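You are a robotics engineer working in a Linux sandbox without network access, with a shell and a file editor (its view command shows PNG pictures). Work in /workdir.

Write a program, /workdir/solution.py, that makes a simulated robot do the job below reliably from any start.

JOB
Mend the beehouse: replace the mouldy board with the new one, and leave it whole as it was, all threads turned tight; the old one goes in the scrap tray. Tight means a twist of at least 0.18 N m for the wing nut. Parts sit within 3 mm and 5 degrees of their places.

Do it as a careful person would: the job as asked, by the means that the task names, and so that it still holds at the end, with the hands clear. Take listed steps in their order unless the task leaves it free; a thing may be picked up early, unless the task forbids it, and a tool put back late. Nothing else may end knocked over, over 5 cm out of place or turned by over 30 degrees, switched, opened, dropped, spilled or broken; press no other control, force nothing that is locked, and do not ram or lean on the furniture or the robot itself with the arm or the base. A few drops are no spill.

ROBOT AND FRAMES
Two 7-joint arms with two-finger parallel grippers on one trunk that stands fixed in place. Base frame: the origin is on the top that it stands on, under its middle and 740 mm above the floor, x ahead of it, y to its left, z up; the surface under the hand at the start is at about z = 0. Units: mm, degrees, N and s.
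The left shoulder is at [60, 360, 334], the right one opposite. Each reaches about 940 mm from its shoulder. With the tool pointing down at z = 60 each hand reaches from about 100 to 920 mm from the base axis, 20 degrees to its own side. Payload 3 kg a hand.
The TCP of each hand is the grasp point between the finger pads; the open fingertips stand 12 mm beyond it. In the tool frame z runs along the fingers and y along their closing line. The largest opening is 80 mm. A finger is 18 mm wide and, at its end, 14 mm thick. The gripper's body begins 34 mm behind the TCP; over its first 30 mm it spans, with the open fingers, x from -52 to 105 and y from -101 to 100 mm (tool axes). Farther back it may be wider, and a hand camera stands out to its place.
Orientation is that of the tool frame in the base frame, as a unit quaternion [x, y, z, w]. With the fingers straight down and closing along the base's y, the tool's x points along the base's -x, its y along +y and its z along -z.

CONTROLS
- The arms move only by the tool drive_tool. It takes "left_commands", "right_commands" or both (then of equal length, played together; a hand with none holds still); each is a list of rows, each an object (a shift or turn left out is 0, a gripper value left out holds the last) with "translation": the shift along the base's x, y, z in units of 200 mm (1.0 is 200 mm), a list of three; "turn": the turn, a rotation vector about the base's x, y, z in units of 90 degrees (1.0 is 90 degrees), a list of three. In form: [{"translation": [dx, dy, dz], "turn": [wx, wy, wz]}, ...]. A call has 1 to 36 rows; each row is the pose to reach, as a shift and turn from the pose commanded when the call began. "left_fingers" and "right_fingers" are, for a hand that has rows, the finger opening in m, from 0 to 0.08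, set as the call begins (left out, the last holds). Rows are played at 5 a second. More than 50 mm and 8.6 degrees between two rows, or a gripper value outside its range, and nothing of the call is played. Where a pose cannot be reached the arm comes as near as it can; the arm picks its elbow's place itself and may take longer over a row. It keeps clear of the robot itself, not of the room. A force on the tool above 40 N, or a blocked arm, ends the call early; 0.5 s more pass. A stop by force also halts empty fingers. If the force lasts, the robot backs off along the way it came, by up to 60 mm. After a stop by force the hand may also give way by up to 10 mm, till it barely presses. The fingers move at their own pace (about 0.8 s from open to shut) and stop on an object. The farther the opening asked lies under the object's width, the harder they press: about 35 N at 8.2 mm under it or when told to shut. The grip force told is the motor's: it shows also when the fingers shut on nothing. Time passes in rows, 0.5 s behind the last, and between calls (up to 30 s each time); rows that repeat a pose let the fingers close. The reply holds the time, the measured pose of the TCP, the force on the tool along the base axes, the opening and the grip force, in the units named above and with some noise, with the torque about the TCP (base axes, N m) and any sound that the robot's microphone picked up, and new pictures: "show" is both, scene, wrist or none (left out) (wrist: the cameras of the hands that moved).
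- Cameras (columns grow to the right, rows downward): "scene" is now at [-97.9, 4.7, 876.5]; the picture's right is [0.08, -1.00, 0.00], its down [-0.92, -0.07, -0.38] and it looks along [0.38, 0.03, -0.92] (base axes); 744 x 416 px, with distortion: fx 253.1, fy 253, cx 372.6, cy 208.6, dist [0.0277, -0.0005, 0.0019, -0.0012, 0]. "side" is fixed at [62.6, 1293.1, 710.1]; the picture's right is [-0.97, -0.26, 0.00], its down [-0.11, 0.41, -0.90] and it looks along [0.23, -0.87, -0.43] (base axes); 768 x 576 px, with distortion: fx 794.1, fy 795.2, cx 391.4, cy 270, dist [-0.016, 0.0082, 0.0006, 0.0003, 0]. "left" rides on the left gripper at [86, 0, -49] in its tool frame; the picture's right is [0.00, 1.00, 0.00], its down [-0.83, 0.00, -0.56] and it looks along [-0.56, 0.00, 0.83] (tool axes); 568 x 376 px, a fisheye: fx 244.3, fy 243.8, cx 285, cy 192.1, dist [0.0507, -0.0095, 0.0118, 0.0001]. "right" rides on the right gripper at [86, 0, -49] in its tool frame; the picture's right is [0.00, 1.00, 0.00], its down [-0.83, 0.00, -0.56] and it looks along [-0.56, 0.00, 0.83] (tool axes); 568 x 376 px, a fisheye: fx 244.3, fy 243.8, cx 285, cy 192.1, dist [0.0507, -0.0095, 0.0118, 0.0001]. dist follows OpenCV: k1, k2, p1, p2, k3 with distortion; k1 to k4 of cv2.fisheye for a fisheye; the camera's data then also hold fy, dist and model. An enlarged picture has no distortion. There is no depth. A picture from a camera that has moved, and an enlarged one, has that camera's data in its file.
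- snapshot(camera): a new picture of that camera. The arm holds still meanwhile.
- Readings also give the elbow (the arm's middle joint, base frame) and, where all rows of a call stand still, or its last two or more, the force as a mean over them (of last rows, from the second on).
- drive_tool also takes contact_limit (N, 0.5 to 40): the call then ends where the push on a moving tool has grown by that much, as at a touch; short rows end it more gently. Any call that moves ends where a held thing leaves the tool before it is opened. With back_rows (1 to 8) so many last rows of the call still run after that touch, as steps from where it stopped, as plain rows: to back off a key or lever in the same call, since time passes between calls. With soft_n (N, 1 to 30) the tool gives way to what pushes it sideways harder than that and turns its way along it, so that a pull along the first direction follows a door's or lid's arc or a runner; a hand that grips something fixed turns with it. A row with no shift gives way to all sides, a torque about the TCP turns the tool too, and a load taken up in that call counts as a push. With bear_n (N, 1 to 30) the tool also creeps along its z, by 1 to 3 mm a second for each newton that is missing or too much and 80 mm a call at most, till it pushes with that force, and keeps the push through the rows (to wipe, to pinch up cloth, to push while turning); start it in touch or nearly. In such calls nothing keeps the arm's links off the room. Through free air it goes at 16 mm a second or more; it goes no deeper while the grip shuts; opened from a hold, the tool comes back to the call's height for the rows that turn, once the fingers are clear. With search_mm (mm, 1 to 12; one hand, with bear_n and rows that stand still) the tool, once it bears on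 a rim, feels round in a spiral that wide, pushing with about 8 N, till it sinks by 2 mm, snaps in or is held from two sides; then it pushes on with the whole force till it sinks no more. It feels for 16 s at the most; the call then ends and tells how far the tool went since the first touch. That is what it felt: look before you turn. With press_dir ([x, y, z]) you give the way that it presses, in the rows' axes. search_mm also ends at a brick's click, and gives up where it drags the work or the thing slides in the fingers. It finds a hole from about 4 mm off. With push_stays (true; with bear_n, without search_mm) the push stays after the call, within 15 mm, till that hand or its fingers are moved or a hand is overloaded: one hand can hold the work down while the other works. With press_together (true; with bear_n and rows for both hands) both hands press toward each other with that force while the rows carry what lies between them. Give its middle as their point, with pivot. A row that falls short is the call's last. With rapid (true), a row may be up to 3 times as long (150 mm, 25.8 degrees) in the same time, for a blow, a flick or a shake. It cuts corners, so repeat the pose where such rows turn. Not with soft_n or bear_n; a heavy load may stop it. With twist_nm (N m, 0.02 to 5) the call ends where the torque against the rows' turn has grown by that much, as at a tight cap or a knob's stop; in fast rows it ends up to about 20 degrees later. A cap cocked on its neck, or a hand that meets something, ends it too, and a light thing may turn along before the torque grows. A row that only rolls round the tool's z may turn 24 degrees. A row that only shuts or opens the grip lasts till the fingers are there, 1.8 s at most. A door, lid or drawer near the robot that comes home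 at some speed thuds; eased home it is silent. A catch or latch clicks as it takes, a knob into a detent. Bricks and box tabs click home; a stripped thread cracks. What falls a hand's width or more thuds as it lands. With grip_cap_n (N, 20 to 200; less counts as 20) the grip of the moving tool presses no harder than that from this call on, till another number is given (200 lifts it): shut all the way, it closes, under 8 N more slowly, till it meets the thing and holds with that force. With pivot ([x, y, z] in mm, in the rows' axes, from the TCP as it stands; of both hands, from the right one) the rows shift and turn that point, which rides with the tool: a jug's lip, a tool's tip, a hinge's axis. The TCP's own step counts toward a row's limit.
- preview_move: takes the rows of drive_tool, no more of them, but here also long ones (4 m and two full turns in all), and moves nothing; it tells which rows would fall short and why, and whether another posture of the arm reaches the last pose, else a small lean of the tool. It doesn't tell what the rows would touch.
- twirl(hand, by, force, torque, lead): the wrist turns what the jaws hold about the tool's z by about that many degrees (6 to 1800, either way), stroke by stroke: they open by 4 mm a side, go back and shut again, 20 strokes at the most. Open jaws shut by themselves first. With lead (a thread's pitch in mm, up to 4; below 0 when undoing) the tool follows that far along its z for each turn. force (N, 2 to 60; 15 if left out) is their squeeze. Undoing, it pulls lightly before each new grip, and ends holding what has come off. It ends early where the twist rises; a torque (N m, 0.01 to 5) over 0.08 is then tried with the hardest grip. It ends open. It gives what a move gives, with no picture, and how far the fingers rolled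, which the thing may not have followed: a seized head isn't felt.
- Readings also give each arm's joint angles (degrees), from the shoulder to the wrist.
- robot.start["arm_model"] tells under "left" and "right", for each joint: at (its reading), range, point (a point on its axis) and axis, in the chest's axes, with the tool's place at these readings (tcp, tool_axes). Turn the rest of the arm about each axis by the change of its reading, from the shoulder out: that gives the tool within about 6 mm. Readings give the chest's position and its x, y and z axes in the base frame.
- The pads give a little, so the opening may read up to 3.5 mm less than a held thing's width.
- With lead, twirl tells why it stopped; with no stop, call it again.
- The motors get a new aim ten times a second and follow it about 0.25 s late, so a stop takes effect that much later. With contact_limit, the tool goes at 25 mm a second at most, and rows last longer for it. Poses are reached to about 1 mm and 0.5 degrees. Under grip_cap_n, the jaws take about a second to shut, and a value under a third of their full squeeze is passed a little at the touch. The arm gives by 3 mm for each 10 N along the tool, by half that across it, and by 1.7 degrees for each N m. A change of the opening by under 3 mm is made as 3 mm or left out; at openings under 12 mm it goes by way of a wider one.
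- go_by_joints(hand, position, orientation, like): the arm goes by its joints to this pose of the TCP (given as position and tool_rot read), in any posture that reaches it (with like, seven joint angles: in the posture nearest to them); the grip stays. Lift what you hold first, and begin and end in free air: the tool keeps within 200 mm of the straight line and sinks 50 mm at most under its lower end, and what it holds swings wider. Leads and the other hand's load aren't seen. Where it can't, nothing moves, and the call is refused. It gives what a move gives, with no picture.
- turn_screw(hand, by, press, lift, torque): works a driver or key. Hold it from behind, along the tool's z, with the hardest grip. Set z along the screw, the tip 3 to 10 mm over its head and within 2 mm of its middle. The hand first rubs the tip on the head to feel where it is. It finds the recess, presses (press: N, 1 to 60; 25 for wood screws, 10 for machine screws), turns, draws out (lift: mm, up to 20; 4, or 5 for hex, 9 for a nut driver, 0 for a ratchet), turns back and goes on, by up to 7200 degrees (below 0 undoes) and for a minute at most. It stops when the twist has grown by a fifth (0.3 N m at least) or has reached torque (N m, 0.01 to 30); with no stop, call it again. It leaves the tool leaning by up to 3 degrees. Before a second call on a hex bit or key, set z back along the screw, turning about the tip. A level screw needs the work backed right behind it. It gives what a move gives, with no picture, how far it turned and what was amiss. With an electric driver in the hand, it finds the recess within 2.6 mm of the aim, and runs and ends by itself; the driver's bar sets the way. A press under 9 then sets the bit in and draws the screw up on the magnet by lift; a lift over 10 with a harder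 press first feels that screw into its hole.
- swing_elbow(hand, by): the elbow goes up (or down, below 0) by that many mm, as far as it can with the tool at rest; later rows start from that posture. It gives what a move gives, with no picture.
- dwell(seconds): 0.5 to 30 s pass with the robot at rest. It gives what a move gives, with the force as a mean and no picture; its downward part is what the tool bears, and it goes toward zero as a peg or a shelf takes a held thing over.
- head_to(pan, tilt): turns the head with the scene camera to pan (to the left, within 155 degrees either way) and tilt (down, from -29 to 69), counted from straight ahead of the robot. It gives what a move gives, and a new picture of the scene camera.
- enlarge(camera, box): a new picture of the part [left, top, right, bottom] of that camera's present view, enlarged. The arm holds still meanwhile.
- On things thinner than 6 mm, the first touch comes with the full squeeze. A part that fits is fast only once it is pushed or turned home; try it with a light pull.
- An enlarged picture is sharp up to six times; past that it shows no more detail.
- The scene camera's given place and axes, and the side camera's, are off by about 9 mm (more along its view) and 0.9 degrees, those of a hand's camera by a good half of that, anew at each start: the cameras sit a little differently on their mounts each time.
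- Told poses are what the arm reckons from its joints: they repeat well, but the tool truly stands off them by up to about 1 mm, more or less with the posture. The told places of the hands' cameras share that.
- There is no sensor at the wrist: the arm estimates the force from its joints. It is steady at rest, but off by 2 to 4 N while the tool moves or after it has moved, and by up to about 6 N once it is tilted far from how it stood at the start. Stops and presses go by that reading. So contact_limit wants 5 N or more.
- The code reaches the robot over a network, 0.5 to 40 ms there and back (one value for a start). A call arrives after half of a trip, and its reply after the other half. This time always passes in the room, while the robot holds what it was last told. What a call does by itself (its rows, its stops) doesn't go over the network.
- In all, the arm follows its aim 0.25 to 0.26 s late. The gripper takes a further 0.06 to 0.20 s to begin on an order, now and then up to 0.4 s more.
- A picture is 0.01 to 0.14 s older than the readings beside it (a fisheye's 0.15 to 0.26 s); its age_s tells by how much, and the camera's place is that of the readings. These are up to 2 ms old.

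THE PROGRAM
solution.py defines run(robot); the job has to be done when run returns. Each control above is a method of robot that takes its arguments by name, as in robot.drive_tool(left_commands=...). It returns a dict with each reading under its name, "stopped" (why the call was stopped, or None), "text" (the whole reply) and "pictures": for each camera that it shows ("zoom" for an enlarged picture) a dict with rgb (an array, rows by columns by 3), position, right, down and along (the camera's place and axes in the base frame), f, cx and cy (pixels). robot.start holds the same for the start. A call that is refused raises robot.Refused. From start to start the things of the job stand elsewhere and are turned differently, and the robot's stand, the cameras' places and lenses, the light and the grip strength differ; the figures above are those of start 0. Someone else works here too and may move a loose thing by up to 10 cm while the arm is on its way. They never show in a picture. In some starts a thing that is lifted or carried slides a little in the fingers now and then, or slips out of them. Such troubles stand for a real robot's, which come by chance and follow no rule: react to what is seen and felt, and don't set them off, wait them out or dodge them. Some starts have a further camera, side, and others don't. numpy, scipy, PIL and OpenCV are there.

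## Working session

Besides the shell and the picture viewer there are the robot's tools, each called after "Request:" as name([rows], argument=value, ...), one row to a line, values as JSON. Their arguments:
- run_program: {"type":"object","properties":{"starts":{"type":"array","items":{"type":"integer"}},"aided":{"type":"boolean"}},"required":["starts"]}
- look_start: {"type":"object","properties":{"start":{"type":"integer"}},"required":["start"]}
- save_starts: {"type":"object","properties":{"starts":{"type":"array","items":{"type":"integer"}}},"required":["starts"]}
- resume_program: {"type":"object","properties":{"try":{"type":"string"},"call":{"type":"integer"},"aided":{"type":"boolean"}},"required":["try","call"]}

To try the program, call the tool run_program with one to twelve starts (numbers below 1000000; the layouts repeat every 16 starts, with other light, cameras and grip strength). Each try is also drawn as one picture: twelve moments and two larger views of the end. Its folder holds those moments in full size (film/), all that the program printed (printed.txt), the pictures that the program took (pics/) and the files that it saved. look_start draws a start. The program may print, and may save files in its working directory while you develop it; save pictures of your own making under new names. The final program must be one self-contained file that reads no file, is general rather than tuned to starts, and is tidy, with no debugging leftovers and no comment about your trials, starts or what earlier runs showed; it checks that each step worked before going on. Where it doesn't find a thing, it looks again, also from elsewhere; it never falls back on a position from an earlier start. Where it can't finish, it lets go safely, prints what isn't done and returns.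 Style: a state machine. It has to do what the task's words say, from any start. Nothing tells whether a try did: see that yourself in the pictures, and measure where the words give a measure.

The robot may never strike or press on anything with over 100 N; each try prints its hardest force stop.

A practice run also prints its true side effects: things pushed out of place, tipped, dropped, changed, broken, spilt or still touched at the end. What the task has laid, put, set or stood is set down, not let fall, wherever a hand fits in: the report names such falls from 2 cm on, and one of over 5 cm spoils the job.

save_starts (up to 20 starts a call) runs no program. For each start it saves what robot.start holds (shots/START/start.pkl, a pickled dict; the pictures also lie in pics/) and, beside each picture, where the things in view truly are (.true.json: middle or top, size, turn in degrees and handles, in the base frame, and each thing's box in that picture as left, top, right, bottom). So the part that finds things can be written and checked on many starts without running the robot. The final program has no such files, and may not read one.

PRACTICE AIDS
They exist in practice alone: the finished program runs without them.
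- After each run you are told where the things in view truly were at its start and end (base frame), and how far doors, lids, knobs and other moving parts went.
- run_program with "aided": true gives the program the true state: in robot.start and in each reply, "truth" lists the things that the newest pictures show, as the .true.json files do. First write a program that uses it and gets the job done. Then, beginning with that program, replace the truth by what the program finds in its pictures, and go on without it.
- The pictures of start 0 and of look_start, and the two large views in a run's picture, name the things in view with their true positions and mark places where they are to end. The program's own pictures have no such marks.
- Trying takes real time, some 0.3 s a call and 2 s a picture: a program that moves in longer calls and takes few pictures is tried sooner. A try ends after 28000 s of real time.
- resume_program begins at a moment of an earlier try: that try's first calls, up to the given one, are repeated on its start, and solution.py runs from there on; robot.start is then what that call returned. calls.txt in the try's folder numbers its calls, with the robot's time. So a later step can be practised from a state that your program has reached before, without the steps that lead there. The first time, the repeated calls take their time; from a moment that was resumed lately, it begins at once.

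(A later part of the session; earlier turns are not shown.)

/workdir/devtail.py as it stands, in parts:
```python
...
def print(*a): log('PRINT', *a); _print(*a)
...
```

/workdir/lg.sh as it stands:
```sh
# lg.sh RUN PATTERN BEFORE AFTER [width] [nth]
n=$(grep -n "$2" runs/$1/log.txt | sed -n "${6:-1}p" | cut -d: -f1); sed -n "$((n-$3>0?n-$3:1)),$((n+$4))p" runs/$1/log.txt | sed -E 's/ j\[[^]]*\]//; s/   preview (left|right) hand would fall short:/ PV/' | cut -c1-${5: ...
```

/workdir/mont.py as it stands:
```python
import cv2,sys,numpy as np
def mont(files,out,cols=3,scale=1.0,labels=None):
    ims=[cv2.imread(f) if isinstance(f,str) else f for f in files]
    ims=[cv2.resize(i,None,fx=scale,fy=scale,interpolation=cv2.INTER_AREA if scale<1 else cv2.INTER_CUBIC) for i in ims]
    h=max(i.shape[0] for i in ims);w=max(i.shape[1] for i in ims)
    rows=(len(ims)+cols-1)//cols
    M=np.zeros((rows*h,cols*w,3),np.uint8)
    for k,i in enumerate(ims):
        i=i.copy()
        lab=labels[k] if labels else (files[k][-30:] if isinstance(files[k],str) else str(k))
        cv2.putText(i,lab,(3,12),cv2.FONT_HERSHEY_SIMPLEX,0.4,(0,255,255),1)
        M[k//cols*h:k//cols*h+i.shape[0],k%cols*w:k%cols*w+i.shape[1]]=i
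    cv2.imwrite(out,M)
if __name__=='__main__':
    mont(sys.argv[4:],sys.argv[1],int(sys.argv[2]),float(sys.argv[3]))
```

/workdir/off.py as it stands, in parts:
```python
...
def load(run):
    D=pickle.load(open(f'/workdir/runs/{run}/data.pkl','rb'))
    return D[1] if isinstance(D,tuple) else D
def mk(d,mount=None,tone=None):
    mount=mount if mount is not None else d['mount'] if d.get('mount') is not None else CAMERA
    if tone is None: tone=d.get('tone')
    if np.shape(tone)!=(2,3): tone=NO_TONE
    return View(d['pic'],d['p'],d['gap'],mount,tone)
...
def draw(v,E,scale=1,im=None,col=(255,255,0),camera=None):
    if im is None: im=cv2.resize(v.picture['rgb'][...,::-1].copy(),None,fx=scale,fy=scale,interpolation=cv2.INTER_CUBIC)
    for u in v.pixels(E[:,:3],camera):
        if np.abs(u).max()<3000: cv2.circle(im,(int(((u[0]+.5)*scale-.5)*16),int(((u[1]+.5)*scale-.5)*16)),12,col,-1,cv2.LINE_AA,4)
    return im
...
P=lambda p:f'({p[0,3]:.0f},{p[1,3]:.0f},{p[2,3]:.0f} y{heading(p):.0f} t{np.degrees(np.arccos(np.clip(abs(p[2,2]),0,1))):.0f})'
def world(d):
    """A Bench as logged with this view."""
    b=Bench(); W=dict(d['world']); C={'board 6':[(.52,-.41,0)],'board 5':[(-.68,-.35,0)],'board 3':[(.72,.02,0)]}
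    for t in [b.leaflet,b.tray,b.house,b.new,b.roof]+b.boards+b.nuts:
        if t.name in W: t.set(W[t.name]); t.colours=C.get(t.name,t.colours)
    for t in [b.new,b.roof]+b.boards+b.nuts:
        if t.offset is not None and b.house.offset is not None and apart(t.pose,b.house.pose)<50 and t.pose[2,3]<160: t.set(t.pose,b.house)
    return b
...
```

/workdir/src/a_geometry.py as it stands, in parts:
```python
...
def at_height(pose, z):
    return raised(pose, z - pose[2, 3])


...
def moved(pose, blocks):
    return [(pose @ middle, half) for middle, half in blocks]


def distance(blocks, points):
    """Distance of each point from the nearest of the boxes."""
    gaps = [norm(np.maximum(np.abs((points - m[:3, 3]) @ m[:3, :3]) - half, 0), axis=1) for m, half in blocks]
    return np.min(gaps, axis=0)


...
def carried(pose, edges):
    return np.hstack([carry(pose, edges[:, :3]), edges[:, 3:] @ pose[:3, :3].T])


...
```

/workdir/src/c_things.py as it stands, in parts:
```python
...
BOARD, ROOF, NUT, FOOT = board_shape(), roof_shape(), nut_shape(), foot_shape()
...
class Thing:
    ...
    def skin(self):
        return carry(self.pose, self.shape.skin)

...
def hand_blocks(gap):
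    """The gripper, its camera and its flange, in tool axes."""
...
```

```bash
cd /workdir; grep -n "left the tool" runs/024_start35/log.txt | grep "#" | cut -c1-150;  ./lg.sh 024_start35 "row 6 (right hand): the held" 6 22 150 1 | grep -v "look "; echo ......; grep -n -v "look \|   end" runs/024_start35/log.txt | sed -n '/row 8 (right hand): the held/,$p' | cut -c1-150 | head -75
```

```text
243:#172 322.3 r n17 [270.9 118.1 127.1] 0 F[0 -0 0] T-0.19 g10.8 j[49 16 17 133 -8 32 72] row 6 (right hand): the held thing left the tool;  
677:#457 728.2 r n8 [286.2 -50.5 58.8] 119 F[0 2 1] T-0.29 g0.0 j[54 11 -0 158 1 11 -66] row 8 (right hand): the held thing left the tool;  
741:#503 810.9 r n36 [334.9 -37.0 135.5] 161 F[1 0 1] T-0.16 g0.0 j[137 -57 -93 146 -72 62 -64] row 35 (right hand): the held thing left the tool; hea
#167 315.1 r n12 [271.9 118.7 128.9] 0 F[0 -0 -1] T-0.26 g68.8  
   track beehouse True 0.92 [284.1 118.5 0.0 0.4] err[-0.9 -0.5 -70.0 0.4] tilt0
#169 317.4 r n2 [271.4 117.8 106.9] -0 F[0 1 2] T-0.13 g68.8  
#170 318.9 r n5 [271.2 118.3 84.3] 0 F[0 0 1] T-0.27 g68.8  
#171 320.8 r n2 [271.2 118.2 84.3] 0 F[-0 1 1] T-0.25 g57.6  
#172 322.3 r n17 [270.9 118.1 127.1] 0 F[0 -0 0] T-0.19 g10.8 row 6 (right hand): the held thing left the tool;  
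PRINT Mishap: the right hand was stopped in row 6 (right hand): the held thing left the tool; the commanded pose is now the measured one
== recover at call 172
> clear right
#173 325.6 r n14 [270.4 118.0 229.9] 0 F[0 -1 1] T-0.25 g0.0  
> clear right
> trace board 4
#176 327.3 r n4 [272.1 63.2 210.2] 0 F[1 -0 -1] T-0.23 g79.6  
   track beehouse True 0.88 [283.9 117.7 0.0 0.4] err[-1.1 -1.3 -70.0 0.4] tilt0
   end 0.43
   fit [ 0.2 -0.2  0.3] [-0.  -0.1  0. ] 0.75
== scrap at call 177
> seize right board 4 
#179 332.2 r n12 [271.3 118.2 128.9] 0 F[0 1 0] T-0.14 g68.8  
   track beehouse True 0.68 [284.5 117.8 0.0 0.6] err[-0.5 -1.2 -70.0 0.6] tilt0
#181 334.0 r n2 [271.5 117.8 107.0] 0 F[0 -0 1] T-0.06 g68.8  
#182 335.6 r n5 [272.3 117.8 84.3] 0 F[-1 0 1] T-0.20 g68.8  
#183 337.2 r n2 [272.4 117.9 84.3] 1 F[-1 2 1] T-0.27 g57.6  
#184 341.1 r n17 [271.8 117.5 197.3] 1 F[0 -0 0] T-0.17 g57.6  
......
677:#457 728.2 r n8 [286.2 -50.5 58.8] 119 F[0 2 1] T-0.29 g0.0 j[54 11 -0 158 1 11 -66] row 8 (right hand): the held thing left the tool;  
678:PRINT Mishap: the right hand was stopped in row 8 (right hand): the held thing left the tool; the commanded pose is now the measured one
679:== recover at call 457
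680:> clear right
681:#458 733.0 r n21 [286.2 -50.7 230.4] 119 F[0 0 -0] T-0.06 g0.0 j[53 -20 0 156 0 44 -66]  
682:> trace far wing nut
683:> locate far wing nut
684:#460 735.9 r n11 [315.6 -10.0 330.2] 54 F[0 1 0] T-0.19 g79.9 j[43 -14 10 132 2 72 -2]  
686:   patches [311. -57.]
687:#463 738.9 r n10 [310.7 -57.1 150.1] -5 F[0 -1 1] T-0.15 g79.9 j[35 -6 16 157 4 28 52]  
690:#467 743.1 r n15 [311.4 -57.7 149.3] 95 F[1 0 0] T-0.14 g79.9 j[41 -6 10 158 2 28 -46]  
693:#471 747.0 r n15 [311.2 -56.8 150.8] -165 F[1 -1 -1] T-0.15 g79.9 j[47 -6 3 158 1 28 -145]  
696:   outline 3 [304.1 -52.9 12.5 -121.3] tilt120 0.88
697:   outline 1 [304.1 -53.1 12.0 -121.5] tilt120 0.88
698:   track far wing nut True  [304.1 -53.1 12.0 -121.5] err[-0.3 -0.3 0.0 -1.5] tilt120
699:   PIN far wing nut True [304.1 -53.1 12.0 -121.5] tilt120 err[-0.3 -0.3 0.0 -1.5] tilt120
700:> relay far wing nut
701:> seize right far wing nut 
702:#476 758.4 r n10 [315.4 -58.9 57.1] 132 F[0 1 0] T-0.16 g46.1 j[54 13 -3 156 5 12 -87]  
704:   outline 1 [303.6 -52.9 12.0 -121.3] tilt120 0.82
705:   track far wing nut True  [303.6 -52.9 12.0 -121.3] err[-0.9 -0.1 0.0 -1.3] tilt120
706:#478 760.1 r n2 [314.9 -59.0 34.8] 132 F[0 1 1] T0.01 g46.1 j[53 17 -2 155 5 8 -87]  
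707:#479 761.6 r n5 [315.2 -59.2 12.6] 132 F[-0 -0 1] T-0.10 g46.1 j[53 22 -2 154 5 5 -86]  
708:#480 763.4 r n2 [315.2 -59.2 12.5] 132 F[0 -1 1] T-0.13 g35.6 j[53 22 -2 154 5 5 -86]  
709:#481 765.6 r n8 [314.2 -59.2 56.9] 132 F[1 -0 0] T-0.15 g35.6 j[54 13 -4 156 3 12 -84]  
711:   hold far wing nut [-12.3   4.1   0.4] err[-0.6 -0.1 0.5 -1.0] tilt119
712:> bring right 
713:#484 774.9 r n35 [329.7 -34.8 60.3] -29 F[0 -0 -2] T-0.11 g35.6 j[35 22 7 135 30 50 50]  
715:   hold far wing nut [-12.3   4.1   0.4] err[0.2 -0.3 0.4 48.4] tilt86
716:> set_down right  
717:#486 777.6 r n11 [330.1 -33.9 22.1] -30 F[0 -1 0] T-0.32 g35.6 j[34 28 8 134 32 46 48] row 10 (right changed by as much as was asked; the 
718:#487 778.5 r n3 [330.2 -33.9 22.1] -30 F[-2 0 0] T0.00 g35.6 j[34 28 8 134 32 46 48] row 2 (right changed by as much as was asked; the  
719:   lower 7.1
720:#488 780.5 r n6 [329.8 -34.1 67.2] -30 F[0 -0 -1] T-0.24 g45.7 j[34 21 8 136 30 51 50]  
722:   outline 1 [335.2 -38.9 7.5 -55.3] tilt86 0.78
723:   track far wing nut True  [335.2 -38.9 7.5 -55.3] err[-0.6 1.3 1.2 43.7] tilt90
724:> relay far wing nut
725:> seize right far wing nut 
726:#492 788.7 r n22 [320.4 -36.2 59.0] 6 F[0 1 1] T-0.19 g45.7 j[95 21 -46 154 -51 -3 98]  
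728:   outline 1 [338.5 -41.8 7.5 -67.6] tilt86 0.65
729:   track far wing nut True  [338.5 -41.8 7.5 -67.6] err[3.5 0.4 1.2 31.4] tilt90
730:#495 794.1 r n19 [325.3 -35.2 57.7] -25 F[1 0 1] T-0.13 g45.7 j[92 19 -34 150 36 18 49]  
732:   outline 1 [335.5 -41.8 7.5 -66.6] tilt86 0.67
733:   track far wing nut True  [335.5 -41.8 7.5 -66.6] err[0.4 0.3 1.2 32.4] tilt90
734:#497 795.6 r n2 [321.4 -36.0 34.6] -24 F[3 0 2] T-0.09 g45.7 j[86 23 -27 148 42 15 44]  
735:#498 797.2 r n5 [321.8 -35.9 12.7] -24 F[1 1 0] T-0.01 g45.7 j[82 27 -21 146 47 13 40]  
736:#499 799.2 r n2 [321.8 -35.9 12.7] -24 F[1 1 1] T-0.02 g34.9 j[82 27 -21 146 47 13 40]  
737:#500 801.3 r n8 [321.6 -35.4 57.2] -24 F[1 -0 1] T-0.26 g34.9 j[91 19 -33 150 35 17 50]  
739:   hold far wing nut [-15.   -0.1   4.9] err[0.2 -1.4 1.0 33.1] tilt90
740:> bring right 
741:#503 810.9 r n36 [334.9 -37.0 135.5] 161 F[1 0 1] T-0.16 g0.0 j[137 -57 -93 146 -72 62 -64] row 35 (right hand): the held thing left the tool; hea
742:PRINT Mishap: the right hand was stopped in row 35 (right hand): the held thing left the tool; the commanded pose is now the measured one
743:== recover at call 503
744:> clear right
745:#504 814.0 r n13 [334.5 -37.0 229.7] 161 F[1 0 1] T-0.30 g0.0 j[130 -57 -76 144 -60 71 -69]  
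746:> trace far wing nut
747:> locate far wing nut
748:#506 818.0 r n16 [352.1 7.1 330.3] 52 F[2 0 1] T-0.25 g79.9 j[131 -28 -72 124 -25 77 21]  
750:   patches [289.2 -78.5]
751:#509 820.8 r n10 [288.5 -78.8 149.5] -4 F[0 0 1] T-0.32 g79.9 j[108 -20 -64 161 -34 33 79]  
754:#513 824.8 r n15 [289.7 -78.7 149.9] 96 F[1 0 3] T-0.25 g79.9 j[120 -35 -79 158 -55 44 -7]  
757:#517 828.9 r n15 [289.3 -78.3 150.3] -164 F[0 0 1] T-0.06 g79.9 j[125 -52 -84 157 -68 58 -99]  
760:   outline 3 [289.5 -68.5 10.1 83.7] tilt92 0.85
761:   outline 1 [287.9 -68.5 8.0 86.8] tilt92 0.89
762:   track far wing nut True  [287.9 -68.5 8.0 86.8] err[-1.7 -0.4 0.7 -81.2] tilt90
763:   PIN far wing nut True [287.9 -68.5 8.0 86.8] tilt92 err[-1.7 -0.4 0.7 -81.2] tilt90
764:> relay far wing nut
765:== fasten at call 519
766:> relay far wing nut
767:> drag far wing nut
768:PRINT Mishap: no hand can get at the far wing nut
769:== recover at call 519
770:> clear right
771:#520 849.9 r n11 [289.5 -78.6 230.1] -164 F[1 1 0] T-0.20 g79.9 j[118 -58 -68 155 -57 69 -103]  
772:> trace far wing nut
```

```bash
cd /workdir; cat > t47.py <<'E'
from off import *
D=load('024_start35')
ks=[k for k,d in enumerate(D) if 476<=d['call']<=502]
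ims=[]
for k in ks:
    d=D[k]; v=mk(d); b=world(d)
    if d['call']==489:
        tool=at_height(v.tool,22.1); print(P(tool), tool[2,:3])
        for n,(m,h) in enumerate(moved(tool,hand_blocks(35.6))):
            print(n,round(m[2,3]-np.abs(m[2,:3])@h,1),[(t.name,round(distance([(m,h)],t.skin()).min(),1)) for t in (b.tray,b.house,b.roof)])
    t=[t for t in d['truth'] if t['name']=='wing nut' and t['centre'][2]<100]
    print(k,d['call'],[(q['centre'],q['yaw'],q.get('tilt')) for q in t])
    im=draw(v,carried(b.nuts[1].pose,NUT.fixed_edges),2); ims.append(im[100:700,200:950])
mont(ims,'v/a.png',3,.85)
E
python t47.py
```

```text
129 477 [([312.0, -57.0, 7.0], -120.0, 120)]
130 482 [([311.0, -57.0, 51.0], -120.0, 119)]
131 485 [([330.0, -35.0, 53.0], 76.0, 86)]
(330,-34,22 y-30 t34) [ 0.51 -0.23 -0.83]
0 -0.2 [('scrap tray', np.float64(60.6)), ('beehouse', np.float64(63.5)), ('roof', np.float64(117.5))]
1 14.9 [('scrap tray', np.float64(66.6)), ('beehouse', np.float64(58.8)), ('roof', np.float64(108.9))]
2 22.3 [('scrap tray', np.float64(65.4)), ('beehouse', np.float64(57.3)), ('roof', np.float64(98.3))]
3 11.1 [('scrap tray', np.float64(19.3)), ('beehouse', np.float64(105.8)), ('roof', np.float64(141.2))]
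4 29.1 [('scrap tray', np.float64(16.3)), ('beehouse', np.float64(114.0)), ('roof', np.float64(141.0))]
5 36.9 [('scrap tray', np.float64(17.1)), ('beehouse', np.float64(114.3)), ('roof', np.float64(134.7))]
6 18.3 [('scrap tray', np.float64(23.5)), ('beehouse', np.float64(16.1)), ('roof', np.float64(71.5))]
7 27.0 [('scrap tray', np.float64(34.7)), ('beehouse', np.float64(31.8)), ('roof', np.float64(48.8))]
8 28.3 [('scrap tray', np.float64(40.1)), ('beehouse', np.float64(100.3)), ('roof', np.float64(123.0))]
9 78.5 [('scrap tray', np.float64(96.4)), ('beehouse', np.float64(72.5)), ('roof', np.float64(35.8))]
10 101.7 [('scrap tray', np.float64(101.4)), ('beehouse', np.float64(97.9)), ('roof', np.float64(53.1))]
11 100.3 [('scrap tray', np.float64(91.5)), ('beehouse', np.float64(110.2)), ('roof', np.float64(69.3))]
12 71.3 [('scrap tray', np.float64(74.6)), ('beehouse', np.float64(100.4)), ('roof', np.float64(50.4))]
132 489 [([326.0, -38.0, 7.0], 81.0, 90)]
133 493 [([326.0, -38.0, 7.0], 81.0, 90)]
134 496 [([326.0, -38.0, 7.0], 81.0, 90)]
135 501 [([326.0, -36.0, 52.0], 81.0, 90)]
```

View /workdir/v/a.png

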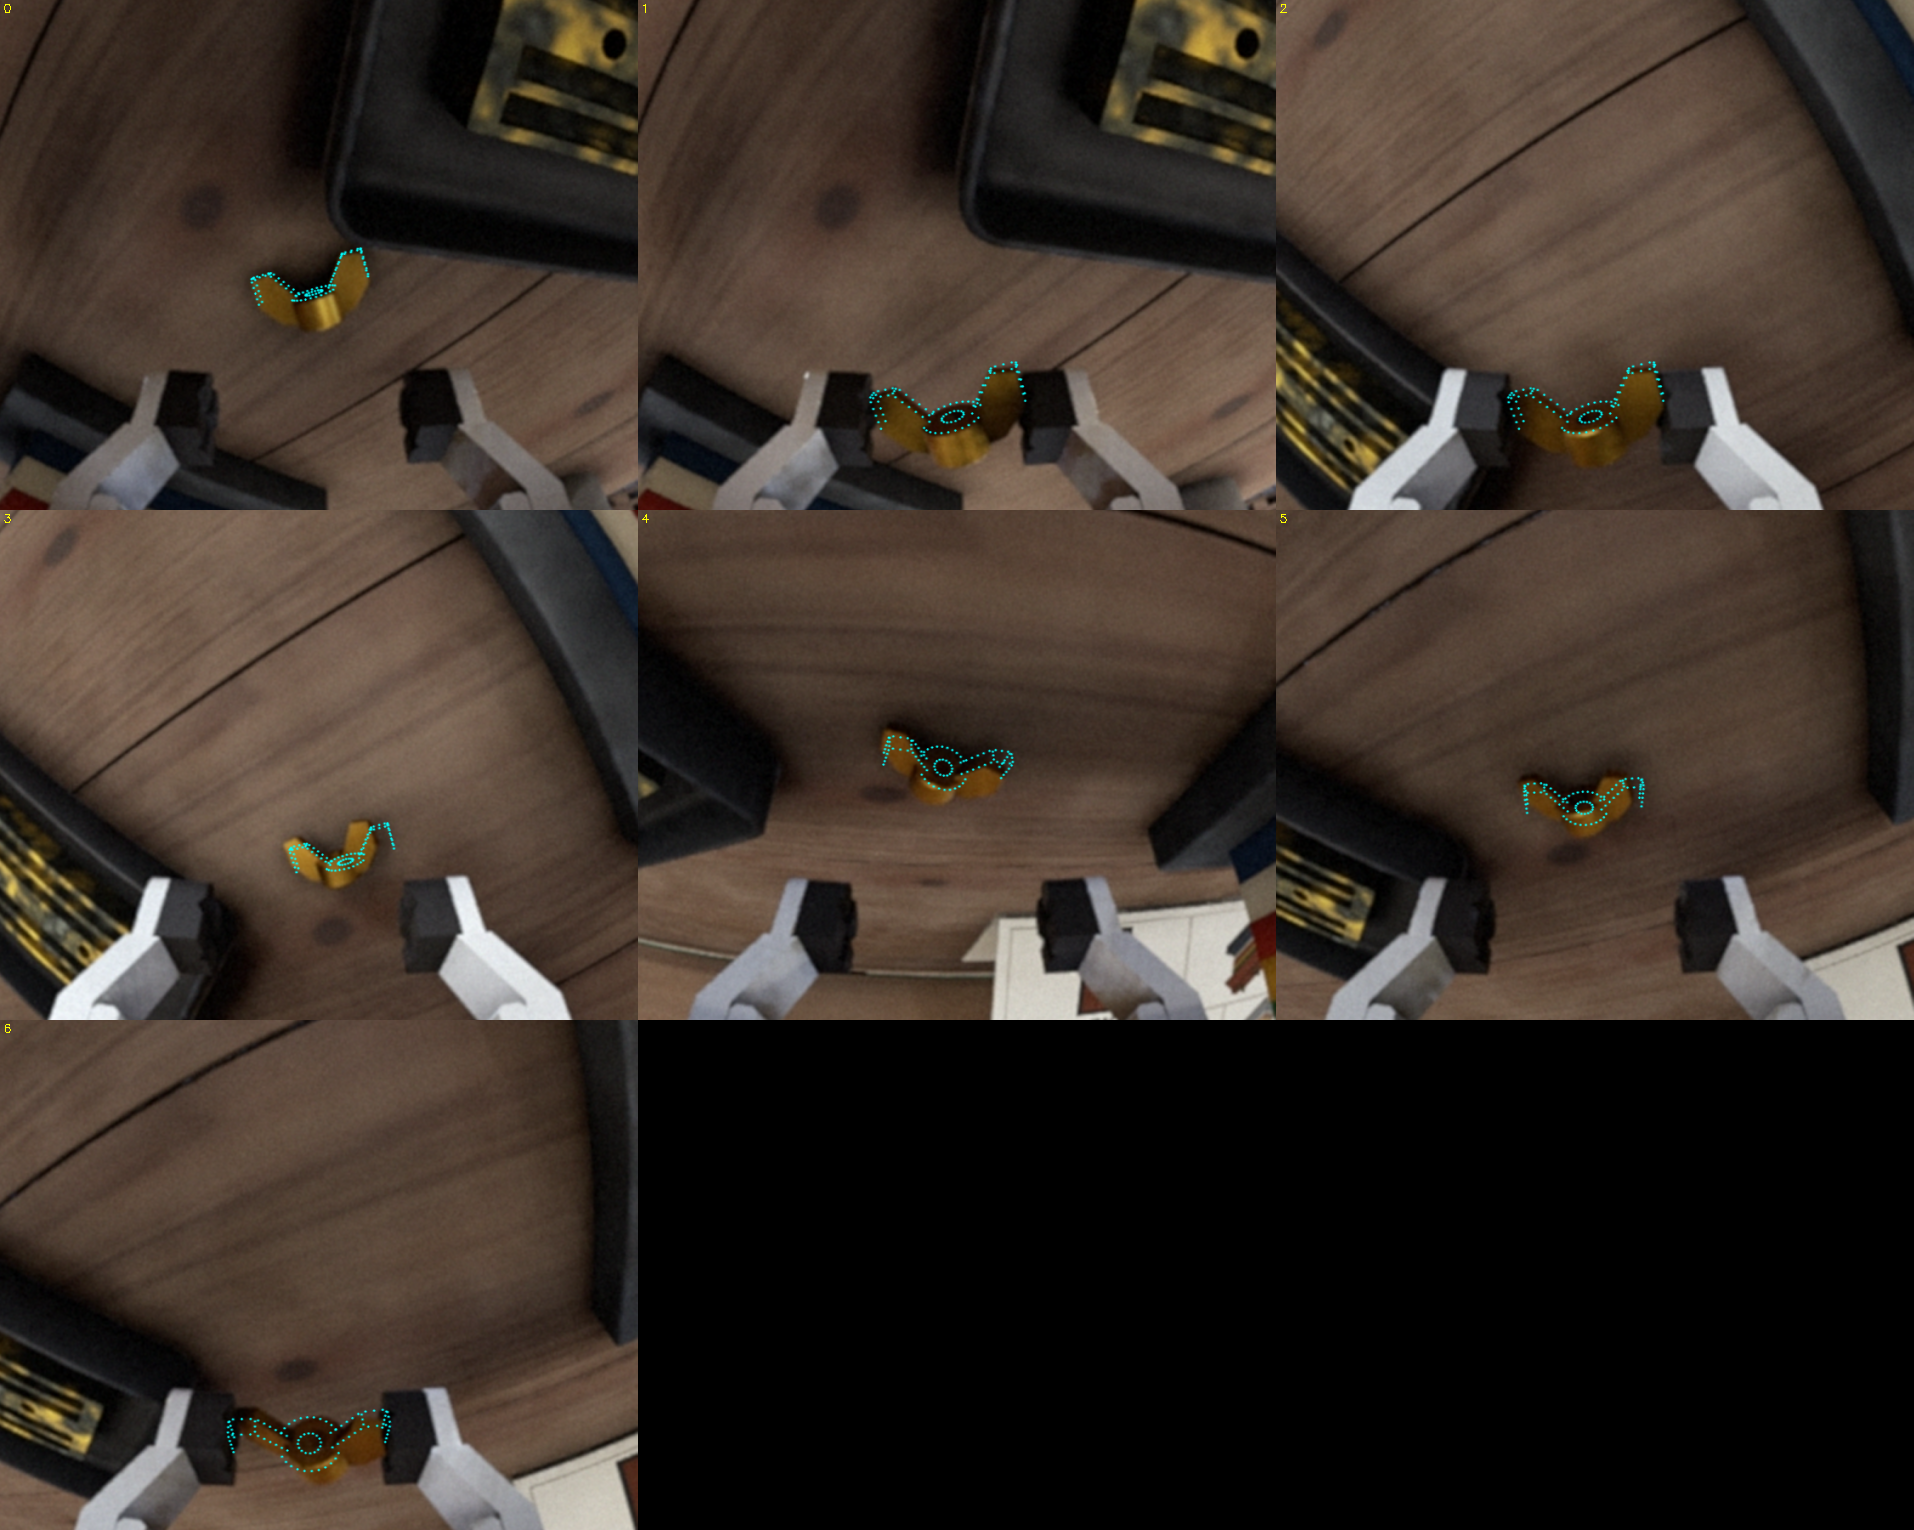

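```bash
cd /workdir && wc -l src/*.py && ls runs | tail -10
```

```text
  151 src/a_geometry.py
  157 src/b_vision.py
  282 src/c_things.py
  139 src/d_arms.py
  246 src/e_bench.py
  513 src/f_hands.py
   96 src/g_nuts.py
  173 src/h_job.py
 1757 total
024_start34
024_start35
024_start36
024_start37
024_start38
024_start39
024_start40
024_start41
024_start42
024_start43
```

```bash
cd /workdir && cat src/a_geometry.py src/b_vision.py
```

```text
from contextlib import suppress
from functools import cache, partial
from itertools import islice

import cv2
import numpy as np
from scipy.optimize import minimize
from scipy.spatial import cKDTree
from scipy.spatial.transform import Rotation

# ---------------------------------------------------------------- geometry
# Poses are 4 x 4 matrices; lengths are in mm and angles in degrees.

inv = np.linalg.inv
norm = np.linalg.norm


def frame(place=(0, 0, 0), turn=(0, 0, 0)):
    pose = np.eye(4)
    pose[:3, :3] = cv2.Rodrigues(np.radians(np.array(turn, float)))[0]
    pose[:3, 3] = place
    return pose


def flat(x=0, y=0, z=0, yaw=0):
    return frame((x, y, z), (0, 0, yaw))


def nudge(v):
    return frame(v[:3], v[3:6])


def raised(pose, by):
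    return flat(z=by) @ pose


def at_height(pose, z):
    return raised(pose, z - pose[2, 3])


def carry(pose, points):
    return np.asarray(points, float) @ pose[:3, :3].T + pose[:3, 3]


def turn_of(pose):
    return Rotation.from_matrix(pose[:3, :3]).as_rotvec(degrees=True)


def heading(pose):
    return np.degrees(np.arctan2(-pose[0, 1], pose[1, 1]))


def tilt(pose):
    return np.degrees(np.arccos(np.clip(pose[2, 2], -1, 1)))


def wrap(angle, period=360):
    return (angle + period / 2) % period - period / 2


def apart(a, b):
    return norm(a[:2, 3] - b[:2, 3])


def differ(a, b):
    """How far two poses differ, in mm and in degrees."""
    return norm(a[:3, 3] - b[:3, 3]), norm(turn_of(inv(a) @ b))


def close(a, b, mm, degrees):
    shift, turn = differ(a, b)
    return shift <= mm and turn <= degrees


def grip(x=0, y=0, z=0, yaw=0, lean=0):
    """Tool pointing down. At yaw 0 its camera is on the -x side; a positive lean lifts the camera's side."""
    return flat(x, y, z, yaw) @ frame(turn=(0, 180 + lean, 0))


def steps(limit, step):
    return np.arange(-limit, limit + 1e-6, step)


def grid(*axes):
    return np.stack(np.meshgrid(*axes, indexing='ij'), -1).reshape(-1, len(axes)).astype(float)


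def block(x, y, z, pose=np.eye(4)):
    """A box as (pose of its middle, half sizes), from its ranges along the axes of `pose`."""
    ranges = np.array([r if np.ndim(r) else (-r, r) for r in (x, y, z)], float)
    return pose @ frame(ranges.mean(1)), np.ptp(ranges, axis=1) / 2


def moved(pose, blocks):
    return [(pose @ middle, half) for middle, half in blocks]


def distance(blocks, points):
    """Distance of each point from the nearest of the boxes."""
    gaps = [norm(np.maximum(np.abs((points - m[:3, 3]) @ m[:3, :3]) - half, 0), axis=1) for m, half in blocks]
    return np.min(gaps, axis=0)


def hidden(blocks, eye, points):
    """Which points lie behind one of the boxes, seen from `eye`."""
    behind, rays = np.zeros(len(points), bool), (points - eye).T
    for middle, half in blocks:
        start = ((eye - middle[:3, 3]) @ middle[:3, :3])[:, None]
        pace = 1 / (middle[:3, :3].T @ rays + 1e-9)
        reach = (half - .3)[:, None] * np.abs(pace)
        enter, leave = (-start * pace - reach).max(0), (-start * pace + reach).min(0)
        behind |= (enter < leave) & (enter < 1) & (enter > 0)
    return behind


def lines(ends, step=4.0):
    """Points along straight edges, as rows of place and direction."""
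    rows = []
    for a, b in np.array(ends, float):
        count = max(2, round(norm(b - a) / step))
        share = (np.arange(count)[:, None] + .5) / count
        rows.append(np.hstack([a + share * (b - a), np.tile((b - a) / norm(b - a), (count, 1))]))
    return np.vstack(rows)


def circle(x, y, z, radius, count=12):
    angle = np.arange(count) * 2 * np.pi / count
    c, s, zero = np.cos(angle), np.sin(angle), np.zeros(count)
    return np.stack([x + radius * c, y + radius * s, z + zero, -s, c, zero], 1)


def outline(x, y, z, step=4.0, corner=0):
    ends = [((s * x, corner - y, z), (s * x, y - corner, z)) for s in (1, -1)]
    return lines(ends + [((corner - x, s * y, z), (x - corner, s * y, z)) for s in (1, -1)], step)


def mirrored(edges, axis):
    flip = np.ones(6)
    flip[[axis, axis + 3]] = -1
    return np.vstack([edges, edges * flip])


def carried(pose, edges):
    return np.hstack([carry(pose, edges[:, :3]), edges[:, 3:] @ pose[:3, :3].T])


def flanks(x, radius, low, high, eye, step=2.0):
    """The two contour lines of an upright cylinder, seen from `eye`."""
    towards = np.array([eye[0] - x, eye[1]])
    side = radius * np.array([-towards[1], towards[0]]) / (norm(towards) + 1e-9)
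    return lines([((x + u, v, low), (x + u, v, high)) for u, v in (side, -side)], step)
# ---------------------------------------------------------------- pictures

CAMERA = frame((86, 0, -49), (0, -34.2, 0)) @ flat(yaw=90)
DIRECTIONS, NO_TONE = 12, ((0, 0, 0), (0, 0, 1))


class View:
    """One picture of a hand camera, with the pose of the tool and of the camera.

    Its tints are log red/green, log blue/green and log brightness. They are counted from `tone`, which holds the
    tints of the bench top in the shade and in the light: the brighter a pixel, the more the second one counts.
    """

    def __init__(self, picture, place, gap, mount, tone):
        self.picture, self.gap = picture, gap
        axes = np.stack([picture['right'], picture['down'], picture['along']], 1)
        self.tool = frame(place)
        self.tool[:3, :3] = Rotation.from_matrix(axes @ CAMERA[:3, :3].T).as_matrix()
        self.camera = self.tool @ mount
        self.eye = self.camera[:3, 3]
        rgb = picture['rgb'].astype(np.float32) / 255
        self.image = cv2.GaussianBlur(np.sqrt(rgb + .02), (0, 0), .7)
        soft = cv2.GaussianBlur(rgb, (0, 0), 1.0)
        self.logs = np.log(soft + .05) - .8 * np.log(1 - .6 * soft ** 3)  # undoes the camera's tone curve
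        red, green, blue = np.moveaxis(self.logs, -1, 0)
        shade, light = np.float32(tone)
        self.tints = np.stack([red - green, blue - green, self.logs.max(-1)], -1) - shade
        self.tints[..., :2] -= np.clip(self.tints[..., 2:] / (light - shade)[2], 0, 1) * (light - shade)[:2]
        self.ridges = {}

    def pixels(self, points, camera=None):
        camera = self.camera if camera is None else camera
        p = self.picture
        x, y, z = np.moveaxis((points - camera[:3, 3]) @ camera[:3, :3], -1, 0)
        if p.get('model') == 'fisheye':
            radius = np.hypot(x, y) + 1e-9
            angle = np.minimum(np.arctan2(radius, z), 1.6)
            scale = angle * np.polyval([*p['dist'][3::-1], 1], angle * angle) / radius
        else:
            scale = 1 / np.maximum(z, 1e-3)
        return np.stack([p['cx'] + p['f'] * scale * x, p['cy'] + p.get('fy', p['f']) * scale * y], -1)

    def frames(self, uv):
        """Which pixels lie inside the picture and its lens circle."""
        height, width = self.image.shape[:2]
        inside = (uv > 3).all(-1) & (uv < (width - 4, height - 4)).all(-1)
        if self.picture.get('model') == 'fisheye':
            inside &= norm(uv - (self.picture['cx'], self.picture['cy']), axis=-1) < 272
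        return inside

    def sees(self, points, blocks):
        return self.frames(self.pixels(points)) & ~hidden(blocks, self.eye, points)

    def covered(self, blocks):
        """Which pixels the boxes take up."""
        mask = np.zeros(self.image.shape[:2], np.uint8)
        for middle, half in blocks:
            uv = self.pixels(carry(middle, grid(*[steps(1, .5)] * 3) * (half + 3)))
            if self.frames(uv).any():
                cv2.fillConvexPoly(mask, cv2.convexHull(uv.round().astype(np.int32)), 1)
        return mask > 0

    def sample(self, image, uv):
        """Values of `image` (rows, columns, ...) at the nearest pixels."""
        height, width = image.shape[:2]
        return image[np.clip(uv[..., 1] + .5, 0, height - 1).astype(int), np.clip(uv[..., 0] + .5, 0, width - 1).astype(int)]

    def normals(self, edges, camera=None):
        uv = self.pixels(edges[:, :3], camera)
        along = self.pixels(edges[:, :3] + .1 * edges[:, 3:], camera) - uv
        return uv, along[:, ::-1] * (1, -1) / (norm(along, axis=1)[:, None] + 1e-9)

    def edge_map(self, blur):
        """How clearly there is an edge across each of a few directions, 0 to 1, per pixel."""
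        if blur not in self.ridges:
            dx, dy = (cv2.Scharr(self.image, -1, *order, scale=1 / 16) for order in ((1, 0), (0, 1)))
            angles = np.arange(DIRECTIONS) * np.pi / DIRECTIONS
            slope = np.stack([norm(dx * np.float32(np.cos(a)) + dy * np.float32(np.sin(a)), axis=2) for a in angles], -1)
            slope = np.maximum(slope - np.roll(slope, DIRECTIONS // 2, -1) - .006, 0)
            self.ridges[blur] = cv2.GaussianBlur(slope / (slope + .05), (0, 0), blur)
        return self.ridges[blur]

    def support(self, edges, shifts, blur, camera=None):
        """Mean edge strength under the model, for each shift of it."""
        normal = self.normals(edges, camera)[1]
        way = np.round(np.arctan2(normal[:, 1], normal[:, 0]) * DIRECTIONS / np.pi).astype(int) % DIRECTIONS
        strength = self.edge_map(blur)
        uv = self.pixels(edges[:, :3] + shifts[:, None], camera)
        uv = np.clip(uv + .5, 0, (strength.shape[1] - 1, strength.shape[0] - 1)).astype(int)
        return strength[uv[..., 1], uv[..., 0], way].mean(1)

    def nearest_edges(self, edges, reach, camera=None):
        """For each model point the best picture edge within `reach` pixels: place, normal and weight."""
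        uv, normal = self.normals(edges, camera)
        offsets = steps(reach + 1, .5)
        spots = (uv[:, None, None] + offsets[:, None, None] * normal[:, None, None]
                 + steps(1.5, 1.5)[:, None] * (normal[:, ::-1] * (-1, 1))[:, None, None])
        spots = spots.astype(np.float32).reshape(len(uv), -1, 2)
        profile = cv2.remap(self.image, spots, None, cv2.INTER_CUBIC, borderMode=cv2.BORDER_REPLICATE)
        profile = profile.reshape(len(uv), -1, 3, 3).mean(2)
        slope = norm(profile[:, 2:] - profile[:, :-2], axis=2)
        before, here, after, offsets = slope[:, :-2], slope[:, 1:-1], slope[:, 2:], offsets[2:-2]
        merit = np.sqrt(here) * ((here >= before) & (here > after)) * np.exp(-.7 * (offsets / reach) ** 2)
        best = np.arange(len(uv)), merit.argmax(1)
        bend = np.minimum(before[best] - 2 * here[best] + after[best], -1e-9)
        offset = offsets[best[1]] + np.clip(.25 * (before[best] - after[best]) / bend, -.5, .5)
        weight = (merit[best] > 0) * self.frames(uv) * np.clip((here[best] - .008) / .03, 0, 1)
        return uv + offset[:, None] * normal, normal, weight


def fit_edges(model, spread, reaches):
    """Fits parameters, each with a prior `spread` about zero, to the picture edges.

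    model(x) lists (view, camera pose, edges). Returns x and the share of edge points that were met.
    """
    x = np.zeros(len(spread))
    prior = np.diag(1 / np.square(spread, dtype=float))
    for reach in reaches:
        found = [view.nearest_edges(edges, reach, camera) for view, camera, edges in model(x)]
        weight = np.concatenate([f[2] for f in found])

        def misses(y):
            return np.concatenate([((view.pixels(edges[:, :3], camera) - uv) * normal).sum(1)
                                   for (view, camera, edges), (uv, normal, _) in zip(model(y), found)])

        miss = misses(x)
        slopes = np.stack([(misses(x + .01 * e) - miss) / .01 for e in np.eye(len(x))], 1)
        for tolerance in (reach / 2, reach / 3, reach / 4):
            trust = weight / (1 + (miss / tolerance) ** 2)
            step = -np.linalg.solve(slopes.T * trust @ slopes + prior, slopes.T @ (trust * miss) + prior @ x)
            x, miss = x + step, miss + slopes @ step
    return x, np.mean((np.abs(miss) < .8) & (weight > .25))


# Edges of one finger (tool axes, y from the pad's face) and of the hand's body, as the hand camera sees them.
FINGER_EDGES = lines([((10.8, 8.1, 6.1), (10.8, 8.1, -6.2)), ((10.6, 13, 6), (10.6, 13.1, -6.3)),
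                      ((10.7, 14.5, -7.4), (12.1, 23.1, -22.3)), ((10.9, 24.9, -24.4), (10.8, 24.9, -31)),
                      ((10, 6.8, -7.3), (-4.5, 6.8, -7.4)), ((-7.3, 7.7, -8.2), (-8.2, 13.1, -17.3)),
                      ((-7.3, 1.4, -6.5), (-7.4, 5.9, -6.5)), ((8, 2.1, 9.8), (8.9, 11, 9.4))], 1.2)
BODY_EDGE = lines([((15.1, -60, -34.9), (15.1, 60, -34.9))], 8)
MOUNT_SPREAD = [6, 6, 6, .4, .4, .4]


def finger_edges(view):
    fingers = mirrored(carried(flat(y=view.gap / 2), FINGER_EDGES), 1)
    return carried(view.tool, np.vstack([fingers, BODY_EDGE]))


def mount_from_fingers(view):
    """Where the camera truly sits on the hand, and the share of finger edges that agree with it."""
    edges, shift = finger_edges(view), np.zeros(3)
    for limit, step, blur in ((15, 1.5, 4), (2, .5, 1.5)):
        shifts = shift + grid(*[steps(limit, step)] * 3)
        shift = shifts[view.support(edges, -shifts @ view.tool[:3, :3].T, blur, view.tool @ CAMERA).argmax()]
    rough = frame(shift) @ CAMERA
    x, share = fit_edges(lambda x: [(view, view.tool @ rough @ nudge(x), edges)], MOUNT_SPREAD, (5, 3, 2, 2))
    return rough @ nudge(x), share
```

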